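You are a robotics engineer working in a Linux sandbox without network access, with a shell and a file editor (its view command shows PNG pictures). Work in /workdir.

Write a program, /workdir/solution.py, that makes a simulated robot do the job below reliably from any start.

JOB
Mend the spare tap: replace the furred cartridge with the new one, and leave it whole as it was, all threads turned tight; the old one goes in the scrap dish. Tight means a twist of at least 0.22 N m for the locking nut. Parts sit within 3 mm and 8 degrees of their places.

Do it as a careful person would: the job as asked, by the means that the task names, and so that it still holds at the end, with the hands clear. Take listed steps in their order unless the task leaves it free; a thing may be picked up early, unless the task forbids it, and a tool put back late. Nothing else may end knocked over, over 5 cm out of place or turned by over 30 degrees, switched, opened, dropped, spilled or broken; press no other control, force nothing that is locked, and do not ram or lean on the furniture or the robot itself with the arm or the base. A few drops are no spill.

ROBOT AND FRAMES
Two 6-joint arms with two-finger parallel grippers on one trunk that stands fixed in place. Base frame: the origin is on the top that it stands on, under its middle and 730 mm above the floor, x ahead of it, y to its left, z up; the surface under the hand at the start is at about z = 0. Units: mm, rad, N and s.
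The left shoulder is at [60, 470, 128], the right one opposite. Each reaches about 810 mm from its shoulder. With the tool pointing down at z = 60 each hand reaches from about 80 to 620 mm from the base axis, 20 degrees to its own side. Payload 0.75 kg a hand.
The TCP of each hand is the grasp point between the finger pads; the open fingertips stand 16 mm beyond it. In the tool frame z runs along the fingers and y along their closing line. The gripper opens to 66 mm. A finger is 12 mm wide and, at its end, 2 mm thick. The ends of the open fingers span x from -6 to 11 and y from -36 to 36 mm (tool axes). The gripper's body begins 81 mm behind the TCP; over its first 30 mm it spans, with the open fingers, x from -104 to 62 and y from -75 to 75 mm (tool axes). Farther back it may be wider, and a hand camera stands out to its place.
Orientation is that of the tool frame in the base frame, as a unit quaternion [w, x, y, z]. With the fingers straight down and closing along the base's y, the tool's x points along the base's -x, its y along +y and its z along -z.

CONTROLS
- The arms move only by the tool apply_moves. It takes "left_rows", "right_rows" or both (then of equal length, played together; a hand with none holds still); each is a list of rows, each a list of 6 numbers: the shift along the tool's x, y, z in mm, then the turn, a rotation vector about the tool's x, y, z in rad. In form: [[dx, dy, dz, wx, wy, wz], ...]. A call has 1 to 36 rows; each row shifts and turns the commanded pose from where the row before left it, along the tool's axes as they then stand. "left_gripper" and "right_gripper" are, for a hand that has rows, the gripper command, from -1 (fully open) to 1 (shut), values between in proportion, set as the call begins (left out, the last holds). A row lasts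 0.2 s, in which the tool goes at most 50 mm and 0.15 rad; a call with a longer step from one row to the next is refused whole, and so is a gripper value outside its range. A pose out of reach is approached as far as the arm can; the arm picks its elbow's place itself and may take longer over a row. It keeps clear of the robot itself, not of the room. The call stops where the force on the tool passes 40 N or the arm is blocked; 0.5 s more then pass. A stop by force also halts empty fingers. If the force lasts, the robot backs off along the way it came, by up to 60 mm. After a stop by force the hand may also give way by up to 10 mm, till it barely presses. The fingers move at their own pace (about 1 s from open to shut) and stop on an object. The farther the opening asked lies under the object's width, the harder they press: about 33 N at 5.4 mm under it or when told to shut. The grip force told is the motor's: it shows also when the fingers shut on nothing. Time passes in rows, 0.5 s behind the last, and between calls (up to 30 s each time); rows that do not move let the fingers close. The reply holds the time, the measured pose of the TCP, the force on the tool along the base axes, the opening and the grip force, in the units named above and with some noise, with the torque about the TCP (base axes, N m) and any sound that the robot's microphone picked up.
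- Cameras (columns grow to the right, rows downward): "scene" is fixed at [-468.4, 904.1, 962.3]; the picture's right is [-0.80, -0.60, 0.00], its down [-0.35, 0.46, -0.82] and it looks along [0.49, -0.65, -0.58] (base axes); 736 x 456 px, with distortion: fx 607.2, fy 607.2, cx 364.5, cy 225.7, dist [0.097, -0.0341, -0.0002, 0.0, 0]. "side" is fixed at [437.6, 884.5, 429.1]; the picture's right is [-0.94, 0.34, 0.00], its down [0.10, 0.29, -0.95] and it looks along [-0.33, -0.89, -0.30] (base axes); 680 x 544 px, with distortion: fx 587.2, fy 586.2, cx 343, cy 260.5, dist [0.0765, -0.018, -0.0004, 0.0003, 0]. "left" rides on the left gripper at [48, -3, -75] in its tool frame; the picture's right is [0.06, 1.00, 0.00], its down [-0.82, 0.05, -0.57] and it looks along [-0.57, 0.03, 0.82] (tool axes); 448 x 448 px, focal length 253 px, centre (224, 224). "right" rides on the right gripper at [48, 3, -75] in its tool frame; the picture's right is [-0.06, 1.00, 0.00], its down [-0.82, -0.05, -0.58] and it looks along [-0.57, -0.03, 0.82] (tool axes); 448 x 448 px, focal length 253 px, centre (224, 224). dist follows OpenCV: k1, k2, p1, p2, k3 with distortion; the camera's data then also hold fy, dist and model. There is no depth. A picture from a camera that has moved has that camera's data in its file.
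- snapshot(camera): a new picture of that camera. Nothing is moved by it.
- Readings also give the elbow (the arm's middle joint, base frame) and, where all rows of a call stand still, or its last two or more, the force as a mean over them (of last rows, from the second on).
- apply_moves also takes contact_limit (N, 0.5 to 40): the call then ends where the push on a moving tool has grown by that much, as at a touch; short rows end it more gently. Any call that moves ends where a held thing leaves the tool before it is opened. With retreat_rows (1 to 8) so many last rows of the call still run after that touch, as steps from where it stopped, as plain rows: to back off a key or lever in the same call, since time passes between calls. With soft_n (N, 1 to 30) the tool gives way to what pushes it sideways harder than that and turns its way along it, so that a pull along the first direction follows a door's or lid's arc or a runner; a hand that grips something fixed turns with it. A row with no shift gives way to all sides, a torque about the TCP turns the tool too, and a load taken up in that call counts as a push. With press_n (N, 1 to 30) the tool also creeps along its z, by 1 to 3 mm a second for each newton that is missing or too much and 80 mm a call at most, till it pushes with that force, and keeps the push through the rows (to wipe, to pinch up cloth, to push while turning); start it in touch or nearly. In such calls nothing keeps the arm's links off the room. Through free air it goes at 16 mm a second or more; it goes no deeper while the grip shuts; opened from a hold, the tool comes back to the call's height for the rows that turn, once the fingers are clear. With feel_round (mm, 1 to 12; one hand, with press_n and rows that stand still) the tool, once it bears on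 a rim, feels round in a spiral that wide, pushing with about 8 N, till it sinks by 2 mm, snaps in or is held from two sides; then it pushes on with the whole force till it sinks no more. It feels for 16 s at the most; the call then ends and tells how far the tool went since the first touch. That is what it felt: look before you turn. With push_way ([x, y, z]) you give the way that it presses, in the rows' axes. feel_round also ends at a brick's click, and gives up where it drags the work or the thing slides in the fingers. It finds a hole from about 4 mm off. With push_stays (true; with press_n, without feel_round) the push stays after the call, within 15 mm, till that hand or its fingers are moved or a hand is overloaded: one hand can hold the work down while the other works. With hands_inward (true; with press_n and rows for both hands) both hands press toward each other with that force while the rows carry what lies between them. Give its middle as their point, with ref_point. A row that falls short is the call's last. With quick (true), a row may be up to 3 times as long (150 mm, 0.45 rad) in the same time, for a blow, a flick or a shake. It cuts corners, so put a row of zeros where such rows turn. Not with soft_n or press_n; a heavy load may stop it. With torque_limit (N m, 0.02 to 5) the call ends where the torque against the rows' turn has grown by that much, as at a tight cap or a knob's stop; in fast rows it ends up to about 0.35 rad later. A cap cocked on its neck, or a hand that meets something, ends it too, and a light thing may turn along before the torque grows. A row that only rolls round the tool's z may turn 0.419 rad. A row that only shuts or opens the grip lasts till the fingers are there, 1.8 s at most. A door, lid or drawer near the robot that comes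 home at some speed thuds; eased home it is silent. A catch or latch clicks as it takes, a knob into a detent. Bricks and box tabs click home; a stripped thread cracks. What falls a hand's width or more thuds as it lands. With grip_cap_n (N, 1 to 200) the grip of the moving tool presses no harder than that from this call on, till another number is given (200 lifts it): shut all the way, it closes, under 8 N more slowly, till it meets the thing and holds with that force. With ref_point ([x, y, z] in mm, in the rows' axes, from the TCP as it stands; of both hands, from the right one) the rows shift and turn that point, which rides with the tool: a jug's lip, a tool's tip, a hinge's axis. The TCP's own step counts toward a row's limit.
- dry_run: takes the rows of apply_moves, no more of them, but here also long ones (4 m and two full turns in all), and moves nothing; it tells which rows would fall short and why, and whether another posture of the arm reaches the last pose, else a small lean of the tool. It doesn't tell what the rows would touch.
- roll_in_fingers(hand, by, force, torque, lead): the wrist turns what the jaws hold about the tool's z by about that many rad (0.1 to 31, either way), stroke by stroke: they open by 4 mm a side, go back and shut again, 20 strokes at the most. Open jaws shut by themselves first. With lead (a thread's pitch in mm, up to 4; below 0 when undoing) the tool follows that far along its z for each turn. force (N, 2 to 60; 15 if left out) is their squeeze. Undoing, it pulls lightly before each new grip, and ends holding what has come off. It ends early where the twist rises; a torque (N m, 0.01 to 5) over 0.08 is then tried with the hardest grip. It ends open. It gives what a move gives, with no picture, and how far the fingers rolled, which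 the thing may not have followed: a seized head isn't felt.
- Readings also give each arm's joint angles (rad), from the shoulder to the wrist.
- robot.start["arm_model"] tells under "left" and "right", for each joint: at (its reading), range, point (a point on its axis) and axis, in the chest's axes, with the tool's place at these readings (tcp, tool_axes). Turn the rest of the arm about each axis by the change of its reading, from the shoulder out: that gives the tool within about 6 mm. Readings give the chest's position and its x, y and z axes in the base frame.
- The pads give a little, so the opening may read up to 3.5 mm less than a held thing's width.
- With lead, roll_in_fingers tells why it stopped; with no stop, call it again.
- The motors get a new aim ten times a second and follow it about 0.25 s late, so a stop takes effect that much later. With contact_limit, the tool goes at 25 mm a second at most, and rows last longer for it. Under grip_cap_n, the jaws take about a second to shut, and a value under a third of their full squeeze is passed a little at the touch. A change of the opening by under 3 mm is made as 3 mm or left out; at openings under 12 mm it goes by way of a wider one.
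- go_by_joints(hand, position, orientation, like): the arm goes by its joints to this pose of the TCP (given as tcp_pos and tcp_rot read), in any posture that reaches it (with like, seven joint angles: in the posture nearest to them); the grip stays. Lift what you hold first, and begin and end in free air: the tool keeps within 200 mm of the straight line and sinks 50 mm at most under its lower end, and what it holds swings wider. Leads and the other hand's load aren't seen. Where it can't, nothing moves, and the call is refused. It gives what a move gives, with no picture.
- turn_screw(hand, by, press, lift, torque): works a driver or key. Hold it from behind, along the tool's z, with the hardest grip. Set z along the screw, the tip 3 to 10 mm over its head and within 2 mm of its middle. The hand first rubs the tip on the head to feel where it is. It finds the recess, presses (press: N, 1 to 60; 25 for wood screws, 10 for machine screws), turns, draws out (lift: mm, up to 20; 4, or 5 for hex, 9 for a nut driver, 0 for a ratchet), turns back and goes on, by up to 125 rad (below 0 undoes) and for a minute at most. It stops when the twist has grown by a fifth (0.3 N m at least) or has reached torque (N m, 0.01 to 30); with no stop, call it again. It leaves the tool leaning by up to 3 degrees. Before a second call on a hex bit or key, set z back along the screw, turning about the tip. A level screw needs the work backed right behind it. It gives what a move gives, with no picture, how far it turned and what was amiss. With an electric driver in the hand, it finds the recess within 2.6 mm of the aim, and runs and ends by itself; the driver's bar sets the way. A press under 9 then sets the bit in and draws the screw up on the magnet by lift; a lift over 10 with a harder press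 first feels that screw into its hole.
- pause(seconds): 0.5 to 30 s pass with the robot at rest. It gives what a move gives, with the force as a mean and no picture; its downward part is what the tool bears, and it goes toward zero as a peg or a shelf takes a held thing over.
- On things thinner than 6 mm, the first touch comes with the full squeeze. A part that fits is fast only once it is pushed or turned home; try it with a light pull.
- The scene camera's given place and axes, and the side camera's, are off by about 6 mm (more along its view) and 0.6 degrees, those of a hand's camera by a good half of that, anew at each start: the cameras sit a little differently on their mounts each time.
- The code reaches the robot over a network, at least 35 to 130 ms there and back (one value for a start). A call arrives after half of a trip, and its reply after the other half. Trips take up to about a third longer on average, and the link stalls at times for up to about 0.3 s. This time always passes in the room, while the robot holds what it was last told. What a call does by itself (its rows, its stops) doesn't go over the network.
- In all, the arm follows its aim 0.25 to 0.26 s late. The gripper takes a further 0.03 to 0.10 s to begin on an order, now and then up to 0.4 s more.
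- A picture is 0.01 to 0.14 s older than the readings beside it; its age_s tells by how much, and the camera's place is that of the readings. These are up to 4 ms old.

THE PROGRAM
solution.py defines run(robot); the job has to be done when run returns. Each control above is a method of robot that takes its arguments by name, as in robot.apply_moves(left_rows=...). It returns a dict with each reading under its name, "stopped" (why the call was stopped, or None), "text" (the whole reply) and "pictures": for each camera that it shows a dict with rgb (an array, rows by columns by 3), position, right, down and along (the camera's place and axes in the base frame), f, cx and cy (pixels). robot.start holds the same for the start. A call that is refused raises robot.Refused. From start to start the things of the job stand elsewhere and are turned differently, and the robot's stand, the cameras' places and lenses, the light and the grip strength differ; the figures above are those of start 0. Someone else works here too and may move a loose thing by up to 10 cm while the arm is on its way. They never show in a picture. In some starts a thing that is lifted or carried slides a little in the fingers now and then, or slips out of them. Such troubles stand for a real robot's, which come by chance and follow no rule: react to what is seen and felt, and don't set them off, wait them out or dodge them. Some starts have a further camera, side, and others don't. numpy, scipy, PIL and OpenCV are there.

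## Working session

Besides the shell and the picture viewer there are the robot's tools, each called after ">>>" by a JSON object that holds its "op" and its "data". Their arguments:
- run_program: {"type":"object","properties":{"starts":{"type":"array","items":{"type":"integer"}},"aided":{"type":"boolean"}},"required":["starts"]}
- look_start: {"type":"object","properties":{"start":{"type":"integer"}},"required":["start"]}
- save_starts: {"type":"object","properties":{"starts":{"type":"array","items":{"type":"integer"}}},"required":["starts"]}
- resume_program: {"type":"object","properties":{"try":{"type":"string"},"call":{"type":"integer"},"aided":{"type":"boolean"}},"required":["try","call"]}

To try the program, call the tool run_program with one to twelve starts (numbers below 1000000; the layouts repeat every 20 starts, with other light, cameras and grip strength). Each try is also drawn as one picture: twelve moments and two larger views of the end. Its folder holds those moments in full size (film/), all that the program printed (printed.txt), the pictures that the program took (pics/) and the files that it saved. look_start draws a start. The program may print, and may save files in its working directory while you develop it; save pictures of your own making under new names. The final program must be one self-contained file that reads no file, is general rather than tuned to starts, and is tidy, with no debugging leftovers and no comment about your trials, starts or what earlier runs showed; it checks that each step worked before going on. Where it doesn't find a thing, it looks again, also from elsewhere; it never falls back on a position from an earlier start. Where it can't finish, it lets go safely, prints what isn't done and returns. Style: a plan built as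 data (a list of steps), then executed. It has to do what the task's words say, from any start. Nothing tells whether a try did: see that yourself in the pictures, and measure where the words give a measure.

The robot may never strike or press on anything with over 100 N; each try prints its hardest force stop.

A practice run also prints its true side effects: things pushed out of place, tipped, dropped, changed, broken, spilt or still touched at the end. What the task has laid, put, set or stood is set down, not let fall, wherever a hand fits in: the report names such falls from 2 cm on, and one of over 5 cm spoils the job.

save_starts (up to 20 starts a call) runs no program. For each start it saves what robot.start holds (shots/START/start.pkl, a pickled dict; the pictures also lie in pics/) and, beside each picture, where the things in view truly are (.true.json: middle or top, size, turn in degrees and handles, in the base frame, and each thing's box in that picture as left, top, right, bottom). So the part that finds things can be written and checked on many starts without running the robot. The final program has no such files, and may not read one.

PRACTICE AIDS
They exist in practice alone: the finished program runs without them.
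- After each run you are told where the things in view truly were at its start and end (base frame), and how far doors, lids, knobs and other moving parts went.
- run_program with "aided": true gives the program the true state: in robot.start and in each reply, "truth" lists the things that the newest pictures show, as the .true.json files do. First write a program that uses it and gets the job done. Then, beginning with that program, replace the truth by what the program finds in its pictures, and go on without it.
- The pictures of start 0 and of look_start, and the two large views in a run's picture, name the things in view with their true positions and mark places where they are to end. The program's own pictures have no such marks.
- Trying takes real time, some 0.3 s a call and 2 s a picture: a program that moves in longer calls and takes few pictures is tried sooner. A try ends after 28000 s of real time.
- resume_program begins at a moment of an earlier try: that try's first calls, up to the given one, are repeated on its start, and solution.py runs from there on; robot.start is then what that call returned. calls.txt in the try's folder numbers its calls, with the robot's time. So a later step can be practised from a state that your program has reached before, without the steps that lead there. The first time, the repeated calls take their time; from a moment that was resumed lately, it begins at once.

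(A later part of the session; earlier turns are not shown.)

>>> {"op": "run_program", "data": {"starts": [59,44,46,48,51,53,55,57], "aided": true}}

```text
start 59: the program ran to its end; ended at 1019 s after 338 calls; force stops 0; side effects: none; picture: runs/030_start59/film.png
truly, at the start (base frame, mm): new cartridge middle [158.0, -158.0, 46.0], turned 0.0 degrees; dome cover middle [195.0, -55.0, 140.0], turned -90.0 degrees; tap lever middle [195.0, -21.0, 173.0], turned -90.0 degrees; scrap dish top [195.0, -275.0, 19.0], turned -90.0 degrees; scrap dish middle [195.0, -275.0, 26.0], turned -90.0 degrees; spare tap leaflet middle [510.0, 174.0, 133.0], turned -94.0 degrees
truly, at the end (base frame, mm): new cartridge middle [158.0, -158.0, 46.0], turned 0.0 degrees; locking nut middle [195.0, -55.0, 137.0], turned -90.0 degrees; dome cover middle [195.0, -55.0, 140.0], turned -90.0 degrees; tap lever middle [126.0, -69.0, 33.0], turned -50.0 degrees; furred cartridge middle [194.0, -55.0, 142.0], turned -90.0 degrees; scrap dish top [195.0, -275.0, 19.0], turned -90.0 degrees; scrap dish middle [195.0, -275.0, 26.0], turned -90.0 degrees; spare tap leaflet middle [510.0, 174.0, 133.0], turned -94.0 degrees; tap body middle [195.0, -29.0, 73.0], turned -90.0 degrees
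Trying to find the new cartridge: the new cartridge is not to be seen.
Trying to find the new cartridge: the new cartridge is not to be seen.
drop lev; Trying to take the lever off: x.
Trying to take the lever off: the lever is out of reach.
Trying to take the lever off: the lever is out of reach.
Trying to take the lever off: the lever is out of reach.
Trying to take the lever off: the lever is out of reach.
Not done: take the lever off; take the dome off; unscrew the locking nut; put the old cartridge in the scrap dish; fit the new cartridge; screw the locking nut on tight; press the dome on; press the lever on.

start 44: the program ran to its end; ended at 901 s after 423 calls; force stops 0; side effects: none; picture: runs/030_start44/film.png
truly, at the start (base frame, mm): new cartridge middle [124.0, -80.0, 46.0], turned -90.0 degrees; dome cover middle [145.0, 45.0, 140.0], turned -90.0 degrees; tap lever middle [145.0, 79.0, 173.0], turned -90.0 degrees; scrap dish top [145.0, -175.0, 19.0], turned -90.0 degrees; tap body middle [145.0, 71.0, 73.0], turned -90.0 degrees; spare tap leaflet middle [467.0, 207.0, 133.0], turned -92.0 degrees; tap board middle [195.0, 55.0, 8.0], turned -90.0 degrees; scrap dish middle [145.0, -175.0, 26.0], turned -90.0 degrees
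truly, at the end (base frame, mm): new cartridge middle [143.0, 46.0, 142.0], turned -89.0 degrees; locking nut middle [145.0, 45.0, 137.0], turned 93.0 degrees; dome cover middle [145.0, 45.0, 140.0], turned -90.0 degrees; tap lever middle [285.0, 162.0, 31.0], turned -74.0 degrees; furred cartridge middle [144.0, -173.0, 50.0], turned -62.0 degrees; scrap dish top [145.0, -175.0, 19.0], turned -90.0 degrees; spare tap leaflet middle [467.0, 207.0, 133.0], turned -92.0 degrees; scrap dish middle [145.0, -175.0, 26.0], turned -90.0 degrees; tap body middle [145.0, 71.0, 73.0], turned -90.0 degrees
drop dom; Trying to take the dome off: x.
drop new; Trying to fit the new cartridge: x.
Trying to press the dome on: the dome is not where it was.
drop lev; Trying to press the lever on: x.
Trying to press the lever on: the lever is out of reach.
Trying to press the lever on: the lever is out of reach.
Trying to press the lever on: the lever is out of reach.
Trying to press the lever on: the lever is out of reach.
Not done: press the lever on.

start 46: the program ran to its end; ended at 1137 s after 513 calls; force stops 1, the hardest at 40 N; side effects: none; picture: runs/030_start46/film.png
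truly, at the start (base frame, mm): new cartridge middle [206.0, -95.0, 46.0], turned 179.0 degrees; dome cover middle [145.0, 45.0, 140.0], turned -90.0 degrees; tap lever middle [145.0, 79.0, 173.0], turned -90.0 degrees; scrap dish top [145.0, -175.0, 19.0], turned -90.0 degrees; tap body middle [145.0, 71.0, 73.0], turned -90.0 degrees; tap board middle [195.0, 55.0, 8.0], turned -90.0 degrees; scrap dish middle [145.0, -175.0, 26.0], turned -90.0 degrees; spare tap leaflet middle [451.0, 267.0, 133.0], turned -90.0 degrees
truly, at the end (base frame, mm): new cartridge middle [143.0, 45.0, 142.0], turned -90.0 degrees; dome cover middle [145.0, 45.0, 140.0], turned -90.0 degrees; tap lever middle [145.0, 79.0, 173.0], turned -90.0 degrees; furred cartridge middle [143.0, -170.0, 50.0], turned -122.0 degrees; scrap dish top [145.0, -175.0, 19.0], turned -90.0 degrees; spare tap leaflet middle [451.0, 267.0, 133.0], turned -90.0 degrees; scrap dish middle [145.0, -175.0, 26.0], turned -90.0 degrees
drop new; Trying to fit the new cartridge: x.
Trying to fit the new cartridge: stopped in row 6 (left hand): the force on the tool passed its limit at 40 N (the readings are from after the stop); the commanded pose is now the measured one.
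drop nut; Trying to screw the locking nut on tight: x.
drop lev; Trying to press the lever on: x.
The tap is mended.

start 48: the program ran to its end; ended at 291 s after 130 calls; force stops 0; side effects: none; picture: runs/030_start48/film.png
truly, at the start (base frame, mm): new cartridge middle [178.0, -86.0, 46.0], turned 124.0 degrees; dome cover middle [145.0, 45.0, 140.0], turned -90.0 degrees; tap lever middle [145.0, 79.0, 173.0], turned -90.0 degrees; scrap dish top [145.0, -175.0, 19.0], turned -90.0 degrees; tap body middle [145.0, 71.0, 73.0], turned -90.0 degrees; spare tap leaflet middle [478.0, 219.0, 133.0], turned -90.0 degrees; tap board middle [195.0, 55.0, 8.0], turned -90.0 degrees; scrap dish middle [145.0, -175.0, 26.0], turned -90.0 degrees
truly, at the end (base frame, mm): new cartridge middle [178.0, -86.0, 46.0], turned 124.0 degrees; locking nut middle [145.0, 45.0, 137.0], turned -90.0 degrees; dome cover middle [154.0, 58.0, 160.0], turned -83.0 degrees; tap lever middle [256.0, 197.0, 27.0], turned -90.0 degrees; scrap dish top [145.0, -175.0, 19.0], turned -90.0 degrees; spare tap leaflet middle [478.0, 219.0, 133.0], turned -90.0 degrees
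drop dom; Trying to take the dome off: x.
Trying to take the dome off: the right hand is held up.
Trying to take the dome off: the right hand is held up.
Trying to take the dome off: the right hand is held up.
Trying to take the dome off: the right hand is held up.
Trying to take the hands away: the right hand is held up.
Trying to take the hands away: the right hand is held up.
Trying to take the hands away: the right hand is held up.
Trying to take the hands away: the right hand is held up.
Trying to take the hands away: the right hand is held up.
Not done: take the dome off; unscrew the locking nut; put the old cartridge in the scrap dish; fit the new cartridge; screw the locking nut on tight; press the dome on; press the lever on.

start 51: the program ran to its end; ended at 894 s after 423 calls; force stops 0; side effects: none; picture: runs/030_start51/film.png
truly, at the start (base frame, mm): new cartridge middle [237.0, -22.0, 46.0], turned -95.0 degrees; dome cover middle [145.0, 45.0, 140.0], turned -90.0 degrees; tap lever middle [145.0, 79.0, 173.0], turned -90.0 degrees; scrap dish top [138.0, -146.0, 19.0], turned -84.0 degrees; tap body middle [145.0, 71.0, 73.0], turned -90.0 degrees; spare tap leaflet middle [437.0, 267.0, 133.0], turned -89.0 degrees; tap board middle [195.0, 55.0, 8.0], turned -90.0 degrees; scrap dish middle [138.0, -146.0, 26.0], turned -84.0 degrees
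truly, at the end (base frame, mm): new cartridge middle [144.0, 45.0, 142.0], turned -90.0 degrees; dome cover middle [145.0, 45.0, 140.0], turned -89.0 degrees; tap lever middle [145.0, 78.0, 173.0], turned -90.0 degrees; furred cartridge middle [140.0, -142.0, 50.0], turned -64.0 degrees; scrap dish top [138.0, -146.0, 19.0], turned -84.0 degrees; spare tap leaflet middle [437.0, 267.0, 133.0], turned -89.0 degrees; scrap dish middle [138.0, -146.0, 26.0], turned -84.0 degrees
drop lev; Trying to take the lever off: x.
drop old; Trying to put the old cartridge in the scrap dish: x.
drop dom; Trying to press the dome on: x.
The tap is mended.

start 53: the program ran to its end; ended at 930 s after 430 calls; force stops 0; side effects: none; picture: runs/030_start53/film.png
truly, at the start (base frame, mm): new cartridge middle [180.0, -90.0, 46.0], turned -110.0 degrees; dome cover middle [145.0, 45.0, 140.0], turned -90.0 degrees; tap lever middle [145.0, 79.0, 173.0], turned -90.0 degrees; scrap dish top [145.0, -175.0, 19.0], turned -90.0 degrees; tap body middle [145.0, 71.0, 73.0], turned -90.0 degrees; spare tap leaflet middle [461.0, 219.0, 133.0], turned -95.0 degrees; tap board middle [195.0, 55.0, 8.0], turned -90.0 degrees; scrap dish middle [145.0, -175.0, 26.0], turned -90.0 degrees
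truly, at the end (base frame, mm): new cartridge middle [144.0, 45.0, 142.0], turned -89.0 degrees; locking nut middle [145.0, 45.0, 137.0], turned 133.0 degrees; dome cover middle [145.0, 45.0, 140.0], turned -103.0 degrees; tap lever middle [342.0, 224.0, 12.0], turned -90.0 degrees; furred cartridge middle [142.0, -174.0, 50.0], turned -52.0 degrees; scrap dish top [145.0, -175.0, 19.0], turned -90.0 degrees; spare tap leaflet middle [462.0, 219.0, 133.0], turned -95.0 degrees; scrap dish middle [145.0, -175.0, 26.0], turned -90.0 degrees; tap body middle [145.0, 71.0, 73.0], turned -90.0 degrees
drop dom; Trying to take the dome off: x.
drop old; Trying to put the old cartridge in the scrap dish: x.
drop lev; Trying to press the lever on: x.
Trying to press the lever on: the lever is out of reach.
Trying to press the lever on: the lever is out of reach.
Trying to press the lever on: the lever is out of reach.
Trying to press the lever on: the lever is out of reach.
Not done: press the lever on.

start 55: the program ran to its end; ended at 894 s after 296 calls; force stops 0; side effects: none; picture: runs/030_start55/film.png
truly, at the start (base frame, mm): new cartridge middle [315.0, -87.0, 46.0], turned -66.0 degrees; dome cover middle [245.0, 45.0, 140.0], turned -90.0 degrees; tap lever middle [245.0, 79.0, 173.0], turned -90.0 degrees; scrap dish top [245.0, -175.0, 19.0], turned -90.0 degrees; tap body middle [245.0, 71.0, 73.0], turned -90.0 degrees; scrap dish middle [245.0, -175.0, 26.0], turned -90.0 degrees; tap board middle [295.0, 55.0, 8.0], turned -90.0 degrees; spare tap leaflet middle [572.0, 299.0, 133.0], turned -91.0 degrees
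truly, at the end (base frame, mm): new cartridge middle [315.0, -87.0, 46.0], turned -66.0 degrees; locking nut middle [245.0, 45.0, 137.0], turned -90.0 degrees; dome cover middle [245.0, 45.0, 140.0], turned -90.0 degrees; tap lever middle [-53.0, 117.0, 12.0], turned -81.0 degrees; furred cartridge middle [244.0, 45.0, 142.0], turned -90.0 degrees; scrap dish top [245.0, -175.0, 19.0], turned -90.0 degrees; tap body middle [245.0, 71.0, 73.0], turned -90.0 degrees; tap board middle [295.0, 55.0, 8.0], turned -90.0 degrees; scrap dish middle [245.0, -175.0, 26.0], turned -90.0 degrees; spare tap leaflet middle [572.0, 299.0, 133.0], turned -91.0 degrees
drop lev; Trying to take the lever off: x.
Trying to take the lever off: the right hand is held up.
Trying to take the lever off: the right hand is held up.
Trying to take the lever off: the right hand is held up.
Trying to take the lever off: the right hand is held up.
Trying to take the hands away: the right hand is held up.
Trying to take the hands away: the right hand is held up.
Trying to take the hands away: the right hand is held up.
Trying to take the hands away: the right hand is held up.
Trying to take the hands away: the right hand is held up.
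Not done: take the lever off; take the dome off; unscrew the locking nut; put the old cartridge in the scrap dish; fit the new cartridge; screw the locking nut on tight; press the dome on; press the lever on.

start 57: the program ran to its end; ended at 1117 s after 514 calls; force stops 0; side effects: none; picture: runs/030_start57/film.png
truly, at the start (base frame, mm): new cartridge middle [124.0, -80.0, 46.0], turned -90.0 degrees; dome cover middle [145.0, 45.0, 140.0], turned -90.0 degrees; tap lever middle [145.0, 79.0, 173.0], turned -90.0 degrees; scrap dish top [145.0, -175.0, 19.0], turned -90.0 degrees; tap body middle [145.0, 71.0, 73.0], turned -90.0 degrees; spare tap leaflet middle [437.0, 230.0, 133.0], turned -89.0 degrees; tap board middle [195.0, 55.0, 8.0], turned -90.0 degrees; scrap dish middle [145.0, -175.0, 26.0], turned -90.0 degrees
truly, at the end (base frame, mm): new cartridge middle [144.0, 45.0, 142.0], turned -90.0 degrees; dome cover middle [145.0, 45.0, 140.0], turned -114.0 degrees; tap lever middle [145.0, 78.0, 173.0], turned -90.0 degrees; furred cartridge middle [144.0, -172.0, 50.0], turned -57.0 degrees; scrap dish top [145.0, -175.0, 19.0], turned -90.0 degrees; spare tap leaflet middle [437.0, 230.0, 133.0], turned -89.0 degrees; scrap dish middle [145.0, -175.0, 26.0], turned -90.0 degrees; tap body middle [145.0, 71.0, 73.0], turned -90.0 degrees
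drop nut; Trying to unscrew the locking nut: x.
drop old; Trying to put the old cartridge in the scrap dish: x.
Trying to press the dome on: the dome is not where it was.
drop lev; Trying to press the lever on: x.
The tap is mended.
```

```bash
cd /workdir && ls && wc -l src/*.py && ls -d runs/* 2>/dev/null | tail -20
```

```text
__pycache__
an1.py
an10.py
an11.py
an12.py
an13.py
an14.py
an15.py
an2.py
an20.py
an21.py
an22.py
an23.py
an24.py
an25.py
an26.py
an27.py
an28.py
an29.py
an3.py
an30.py
an31.py
an32.py
an33.py
an34.py
an4.py
an5.py
an6.py
an7.py
an8.py
an9.py
build.py
cal.pkl
core.py
d.sh
dev.py
e.sh
e1.py
e2.py
e3.py
e4.py
e5.py
e6.py
e7.py
ed.py
lib0.py
lib1.py
mc.py
mont.py
off.py
old
pics
prog.py
r1.py
r2.py
r3.py
resume.pkl
runs
shots
show.py
show2.py
solution.py
src
start0
t1.py
t_drop.py
t_drop2.py
t_full.py
t_survey.py
v
vis0.py
   99 src/a_base.py
  326 src/b_arm.py
  224 src/c_survey.py
  101 src/d_parts.py
  208 src/e_sight.py
  246 src/f_bench.py
  576 src/g_job.py
   42 src/h_plan.py
 1822 total
runs/028_start45
runs/028_start47
runs/028_start49
runs/028_start50
runs/029_start40
runs/029_start41
runs/029_start42
runs/029_start43
runs/029_start45
runs/029_start50
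runs/029_start54
runs/029_start59
runs/030_start44
runs/030_start46
runs/030_start48
runs/030_start51
runs/030_start53
runs/030_start55
runs/030_start57
runs/030_start59
```

```bash
cd /workdir && cat src/a_base.py src/b_arm.py
```

```text
"""Mend the spare tap: strip it, swap its cartridge and build it up again.

Lengths are in mm and angles in rad. The hands' cameras first calibrate the arms on the edges of
the board and of the tap's base plate; every part is then looked at before it is gripped or fitted.
"""
from dataclasses import dataclass
from functools import cache
from itertools import islice, product, repeat

import cv2
import numpy as np
from numpy import pi, radians
from numpy.linalg import norm
from scipy.ndimage import gaussian_filter1d
from scipy.spatial.distance import cdist
from scipy.spatial.transform import Rotation

UP = np.array([0.0, 0.0, 1.0])


class Trouble(Exception):
    """An action did not come out as it should."""


# ---------------------------------------------------------------- geometry

def expm(turn):
    return cv2.Rodrigues(np.asarray(turn, float))[0]


def logm(R):
    return Rotation.from_matrix(R).as_rotvec()


def rot_z(angle):
    return expm(angle * UP)


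def down(yaw):
    """The tool pointing straight down, its camera looking along the heading `yaw`."""
    return rot_z(yaw) @ np.diag([-1.0, 1.0, -1.0])


def wrap(angle):
    return (angle + pi) % (2 * pi) - pi


def unit(v):
    return v / np.maximum(norm(v, axis=-1, keepdims=True), 1e-9)


def heading(v):
    return np.arctan2(v[1], v[0])


def at_height(p, z):
    return np.array([p[0], p[1], z], float)


def nearest_rotation(M):
    u, _, v = np.linalg.svd(M)
    return u @ v


def frames(axes, toward):
    """Orientations whose z is `axes` and whose x points to the side of `toward`."""
    x = unit(toward - axes * np.sum(toward * axes, -1, keepdims=True))
    return np.stack([x, np.cross(axes, x), axes], -1)


def placed(place, points):
    """Points of a thing that stands at place = (x, y, yaw), in the base frame."""
    return np.asarray(points, float) @ rot_z(place[2]).T + at_height(place, 0)


def span(reach, step):
    return np.arange(-int(reach / step), int(reach / step) + 1) * step


def lattice(*axes):
    return np.stack(np.meshgrid(*axes, indexing="ij"), -1).reshape(-1, len(axes))


def robust_fit(misses, x, mean, sigma, scale, rounds=6):
    """Least squares with a Cauchy loss and a Gaussian prior; misses(x) gives residuals, weights."""
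    x, eye = np.array(x, float), np.eye(len(x))
    for _ in range(rounds):
        r, weight = misses(x)
        J = np.array([(misses(x + 1e-3 * sigma * e)[0] - r) / 1e-3 for e in eye]).T
        d = np.zeros(len(x))
        for _ in range(6):
            w = weight / (scale ** 2 + (r + J @ d) ** 2)
            d = -np.linalg.solve(J.T @ (J * w[:, None]) + eye, J.T @ (w * r) + (x - mean) / sigma)
        x += d * sigma
        if np.abs(J @ d).max(initial=0) < 0.05:
            break
    return x


# ---------------------------------------------------------------- the arms

JOINTS = [0, 1, 3, 4, 5, 6]
FINGERTIPS = 16.0
ELBOW_LIMIT = -500.0  # least y of an elbow: a wall stands beside the right shoulder
CAMERA_MOUNTS = {"left": ([48.0, -2.8, -74.7], [-0.48996, -0.46196, 1.45941]),
                 "right": ([48.0, 2.8, -74.7], [-0.46880, -0.49822, 1.57424])}


class Chain:
    """Forward and inverse kinematics of one arm."""

    def __init__(self, model, chest):
        self.rest = np.array(model["at"])[JOINTS]
        self.points = np.array(model["point"])[JOINTS] + chest
        self.axes = unit(np.array(model["axis"])[JOINTS])
        self.range = np.array(model["range"])[JOINTS]
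        self.tcp = np.array(model["tcp"]) + chest
        self.tool = nearest_rotation(np.array(model["tool_axes"]).T)

    def state(self, q):
        """The tool's position and orientation, and the joints' axes and points."""
        R, t, axes, points = np.eye(3), np.zeros(3), [], []
        for axis, point, turn in zip(self.axes, self.points, q - self.rest):
            axes.append(R @ axis)
            points.append(R @ point + t)
            M = expm(axes[-1] * turn)
            R, t = M @ R, M @ (t - points[-1]) + points[-1]
        return R @ self.tcp + t, R @ self.tool, np.array(axes), np.array(points)

    def pose(self, q):
        return self.state(q)[:2]

    def linearised(self, q):
        p, R, axes, points = self.state(q)
        return p, R, np.vstack([np.cross(axes, p - points).T, axes.T])

    def joints(self, p, R, seed):
        """The joint angles near `seed` for a pose, and whether they reach it."""
        q = np.array(seed, float)
        offset = self.pose(q)[1].T @ R
        q[5] += np.arctan2(offset[1, 0], offset[0, 0]) * np.sign(self.axes[5] @ self.tool[:, 2])
        for _ in range(40):
            at, turned, J = self.linearised(q)
            miss = np.r_[p - at, 200 * logm(R @ turned.T)]
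            if norm(miss) < 2e-3:
                break
            J[3:] *= 200
            d = np.linalg.solve(J.T @ J + np.eye(6), J.T @ miss)
            q += d * min(1, 0.3 / np.abs(d).max())
            q[2] = max(q[2], 0.02)
        q[5] = wrap(q[5])
        return q, norm(miss) < 0.1


@dataclass(eq=False)
class Camera:
    p: np.ndarray
    R: np.ndarray
    f: float
    centre: np.ndarray

    def project(self, points):
        d = (np.asarray(points, float) - self.p) @ self.R
        return d[..., :2] / np.maximum(d[..., 2:], 1) * self.f + self.centre

    def ray(self, pixels):
        xy = (np.asarray(pixels, float) - self.centre) / self.f
        return np.concatenate([xy, np.ones_like(xy[..., :1])], -1) @ self.R.T

    def on_plane(self, pixels, point, normal=UP):
        d = self.ray(pixels)
        return self.p + d * ((point - self.p) @ normal / (d @ normal))[..., None]


@dataclass(eq=False)
class Shot:
    """A picture of a hand's camera, with the joint angles and the opening at which it was taken."""
    arm: "Arm"
    rgb: np.ndarray
    f: float
    centre: np.ndarray
    q: np.ndarray
    gap: float

    def camera(self, errors=None):
        errors = self.arm.errors if errors is None else errors
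        p, R = self.arm.pose_at(self.q, errors)
        seat, turn = self.arm.mount
        return Camera(p + R @ (seat + errors[6:9]), R @ expm(errors[9:12]) @ turn, self.f, self.centre)


class Arm:
    """One arm, steered in calibrated coordinates with its joints' sag and friction fed forward.

    errors holds six joint offsets, the camera's shift and turn on its mount, and the base's shift.
    lag holds each joint's sag and half its dead band, both learnt while the arm moves.
    grasp holds the foot and the orientation of the held part, in the tool frame.
    hang is how far the fingers, or the part that they hold, may reach under the TCP.
    ajar is the opening from which the fingers were last shut.
    """
    SAG = np.array([0, -18, -7, 0, 1, 0]) * 1e-3
    BAND = np.array([2.6, 17, 7.5, 2.4, 3.5, 2.3]) * 1e-3
    STILL = np.array([0.6, 0.6, 0.8, 2, 1.5, 2]) * 1e-3
    OPENING = 66.0

    def __init__(self, robot, name):
        self.robot, self.name = robot, name
        chest = np.round(robot.start["chest position"][2]) * UP
        self.chain = Chain(robot.start["arm_model"][name], chest)
        self.shoulder = self.chain.points[1]
        self.mount = np.array(CAMERA_MOUNTS[name][0]), expm(CAMERA_MOUNTS[name][1])
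        self.errors = np.zeros(15)
        self.bias, self.biases = np.zeros(6), []
        self.lag = np.c_[self.SAG, self.BAND]
        self.doubt = np.array([np.diag([b / 2 + 1e-3, b / 4 + 5e-4]) ** 2 for b in self.BAND])
        self.heard = ""
        self.held, self.grasp, self.hang = None, None, FINGERTIPS
        self.ajar = self.OPENING
        self.read(robot.start)
        self.aim = self.chain.pose(self.q)

    def read(self, reply):
        """Take in a reply; the joint angles are sharpened with the tool's reported pose."""
        w, x, y, z = reply[self.name + "_tcp_rot"]
        q = np.array(reply[self.name + "_joint angles"])[JOINTS]
        p, R, J = self.chain.linearised(q)
        weight = np.repeat([1 / 0.15, 1 / 8e-4], 3)
        turn = logm(Rotation.from_quat([x, y, z, w]).as_matrix() @ R.T)
        miss, J = np.r_[reply[self.name + "_tcp_pos"] - p, turn] * weight, J * weight[:, None]
        self.q = q + self.bias + np.linalg.solve(J.T @ J + np.eye(6) / 7e-4 ** 2, J.T @ miss)
        self.force = np.array(reply[self.name + "_ft_force"])
        self.twist = reply[self.name + "_moment"][2]
        self.gap = reply[self.name + "_finger_gap"]
        self.heard += str(reply.get("heard") or "")
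        self.time = reply["time"]  #D
        if reply.get("heard"): dbg("   heard", reply["heard"], reply["time"])  #D

    def pose_at(self, q, errors=None):
        errors = self.errors if errors is None else errors
        p, R = self.chain.pose(q + errors[:6])
        return p + errors[12:], R

    @property
    def p(self):
        return self.pose_at(self.q)[0]

    @property
    def R(self):
        return self.pose_at(self.q)[1]

    def hold(self, part, tcp, grip, hang):
        """Note that a part is held, with the tool's pose given in that part's frame."""
        self.held, self.grasp, self.hang = part, (-tcp @ grip, grip.T), hang
        part.where = "hand"

    def release(self, gap):
        self.held, self.hang = None, FINGERTIPS
        self.open_to(gap)

    def holding(self, foot, R):
        """The tool's pose that brings the held part to a pose."""
        tool = R @ self.grasp[1].T
        return foot - tool @ self.grasp[0], tool

    def solve(self, p, R, seed=None):
        """Joint angles for a pose, or None where it is out of reach."""
        seed = self.q if seed is None else seed
        q, reached = self.chain.joints(p - self.errors[12:], R, seed + self.errors[:6])
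        q -= self.errors[:6]
        low, high = self.chain.range.T
        return q if reached and (q > low + 0.04).all() and (q < high - 0.04).all() else None

    def elbow_room(self, q):
        return self.chain.state(q)[3][2, 1] - ELBOW_LIMIT

    def solve_near(self, p, R, seed=None):
        """As `solve`, with the pose moved away from the shoulder as far as keeps the elbow off the wall."""
        q = self.solve(p, R, seed)
        if q is None or self.elbow_room(q) >= 0:
            return q
        return self.solve(p - 2 * self.elbow_room(q) * unit(at_height(p - self.shoulder, 0)), R, seed)

    def home(self, z):
        return at_height(self.shoulder, z) + [250, -80 * np.sign(self.shoulder[1]), 0]

    def within_reach(self, p, R):
        """The pose, drawn toward the hand's home as far as the arm needs."""
        for at in np.linspace(p, self.home(p[2]), 30):
            q = self.solve_near(at, R)
            if q is not None:
                return self.pose_at(q)
        return self.home(p[2]), down(0)

    def ease(self, p, R, exact=True):
        """How easily a pose is reached: 1 with elbow and wrist well bent, 0 or less at a limit."""
        q = self.solve(p, R)
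        if q is None or abs(q[5]) > self.chain.range[5, 1] - 0.1:
            return -1.0
        wall = self.elbow_room(q) + 35 * (not exact)
        return min((q[2] - 0.4) / 0.35, (2.8 - q[2]) / 0.2, (q[4] - 0.3) / 0.4, wall / 15, 1.0)

    def send(self, rows, **options):
        try:
            reply = self.robot.apply_moves(**{self.name + "_rows": rows}, **options)
        except self.robot.Refused as refusal:
            raise Trouble(f"a move was refused: {refusal}") from refusal
        self.read(reply)
        stopped = reply["stopped"]
        if stopped:
            dbg("STOP", stopped, self.time)  #D
            self.aim = self.chain.pose(self.q - self.bias)
            if "torque_limit" not in options or "torque" not in stopped:
                raise Trouble(stopped)
        return bool(stopped)

    def play(self, aims, **options):
        """Lead the motors through a list of joint aims. True if a torque limit cut that short."""
        poses = [self.aim]
        for q in aims:
            (p0, R0), (p, R) = poses[-1], self.chain.pose(q)
            turn = logm(R0.T @ R)
            n = int(max(norm(p - p0) / 48, norm(turn) / 0.145)) + 1
            poses += [(p0 + (p - p0) * k / n, R0 @ expm(turn * k / n)) for k in range(1, n + 1)]
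        rows = [np.r_[R0.T @ (p - p0), logm(R0.T @ R)].tolist() for (p0, R0), (p, R) in zip(poses, poses[1:])]
        for first in range(0, len(rows), 36):
            self.aim = poses[min(first + 36, len(rows))]
            if self.send(rows[first:first + 36], **options):
                return True
        return False

    def path(self, start, p, R, pace, turn_pace=0.13):
        """Joint angles from the posture `start` to a pose, along a line that bends only to keep the elbow in."""
        goal = self.solve_near(p, R, start)
        if goal is None:
            raise Trouble("a pose is out of reach")
        (p0, R0), (p, R) = self.pose_at(start), self.pose_at(goal)
        turn = max(norm(logm(R @ R0.T)), abs(goal[5] - start[5]))
        n = int(max(norm(p - p0) / pace, turn / turn_pace)) + 1
        shares = np.arange(1, n) / n
        if norm(p - p0) / n > 8:
            shares = np.r_[shares, 1 - 0.4 / n, 1 - 0.12 / n]
        postures = []
        for share in shares:
            seed = start + share * (goal - start)
            q = self.solve_near(p0 + share * (p - p0), self.pose_at(seed)[1], seed)
            postures.append(seed if q is None else q)
        return postures + [goal]

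    def step(self, p, R, pace=30, via=(), learn=True):
        """One move along straight lines, each joint leaning into its friction. Gives the pose that was aimed at."""
        postures = [self.q]
        for pose in (*via, (p, R)):
            postures += self.path(postures[-1], *pose, pace)
        anchor, way, aims = self.q.copy(), np.zeros(6), []
        for q in postures[1:]:
            moving = np.abs(q - anchor) > self.STILL
            way[moving], anchor[moving] = np.sign(q - anchor)[moving], q[moving]
            aims.append(q + self.lag[:, 0] + way * self.lag[:, 1])
        self.play(aims + aims[-1:] * 2 + [postures[-1] + self.lag[:, 0]])
        distance = np.abs(postures[-1] - postures[0])[1:5].sum()
        log_step(self, postures, aims, way, learn)  #D
        for j, doubt in enumerate(self.doubt):
            doubt += np.diag([(1.3 * distance * self.BAND[j]) ** 2 + 1e-7, 1e-8])
            if way[j] and learn:
                H = np.array([1, way[j]])
                gain = doubt @ H / (H @ doubt @ H + 1.2e-3 ** 2)
                self.lag[j] += gain * (aims[-1][j] - self.q[j] - H @ self.lag[j])
                doubt -= np.outer(gain, H @ doubt)
                excess = self.lag[j, 1] - np.clip(self.lag[j, 1], 0.7 * self.BAND[j], 1.4 * self.BAND[j])
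                self.lag[j] += excess * np.array([way[j], -1])
        return self.pose_at(postures[-1])

    def go(self, p, R, within=3.0, pace=30, via=()):
        """Move through free air to a pose, correcting till it is met. Height counts for half."""
        for leeway in (25, 20, 15, 12, 10):
            (p, R), via = self.step(p, R, pace, via), ()
            miss = norm((p - self.p) * [1, 1, 0.5])
            dbg(self.name[0], "t", self.time, "lee", leeway, "to", p, "e", p - self.p, np.degrees(logm(R @ self.R.T)), "F", self.force, "gap", self.gap)  #D
            if miss > within + leeway:
                raise Trouble(f"the {self.name} hand is held up")
            if miss < within and norm(logm(R @ self.R.T)) < 0.01 * within:
                return

    def bear(self, give):
        """Bear up or down as a spring would that is stretched by `give` mm; 0 makes the arm limp."""
        lever = self.chain.linearised(self.q)[2][2]
        friction = np.clip(lever / 100, -1, 1) * self.lag[:, 1] * np.clip(give / 2, -1, 1)
        push = friction + give * lever / (lever @ lever)
        shares = (0.3, 0.6, 0.85, 1, 1) if abs(give) > 2 else (1,)
        self.play([self.q + self.lag[:, 0] + share * push for share in shares])
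        dbg("bear", give, "at", self.p, "F", self.force, "gap", self.gap)  #D

    def roll(self, angle, pace=0.4, **options):
        """Roll the tool, counterclockwise as seen from above. True if a torque limit ended that."""
        n = int(abs(angle) / pace) + 1
        for rows in np.array_split(np.arange(n), n // 37 + 1):
            self.aim = self.aim[0], self.aim[1] @ rot_z(-angle * len(rows) / n)
            if self.send([[0.0] * 5 + [-angle / n]] * len(rows), **options):
                return True
        return False

    def open_to(self, gap):
        self.ajar = gap or self.ajar
        self.send([[0.0] * 6] * 2, **{self.name + "_gripper": 1 - 2 * min(gap / self.OPENING, 1)})

    def shut(self):
        self.open_to(0)
        dbg("shut", self.gap, "p", self.p, "F", self.force)  #D

    def look(self):
        """A picture. Its camera's place, which is steadier than the readings, trims their bias."""
        reply = self.robot.snapshot(camera=self.name)
        picture = reply["pictures"][self.name]
        R = nearest_rotation(np.c_[picture["right"], picture["down"], picture["along"]]) @ self.mount[1].T
        q = self.chain.joints(picture["position"] - R @ self.mount[0], R, self.q)[0]
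        self.biases.append(q - self.q + self.bias)
        change = np.median(self.biases, axis=0) - self.bias
        self.bias, self.q = self.bias + change, self.q + change
        self.lag[:, 0] -= change
        centre = np.array([picture["cx"], picture["cy"]]) - 0.5
        shot = Shot(self, picture["rgb"], picture["f"], centre, q, self.gap)
        log_shot(shot, reply)  #D
        return shot
```

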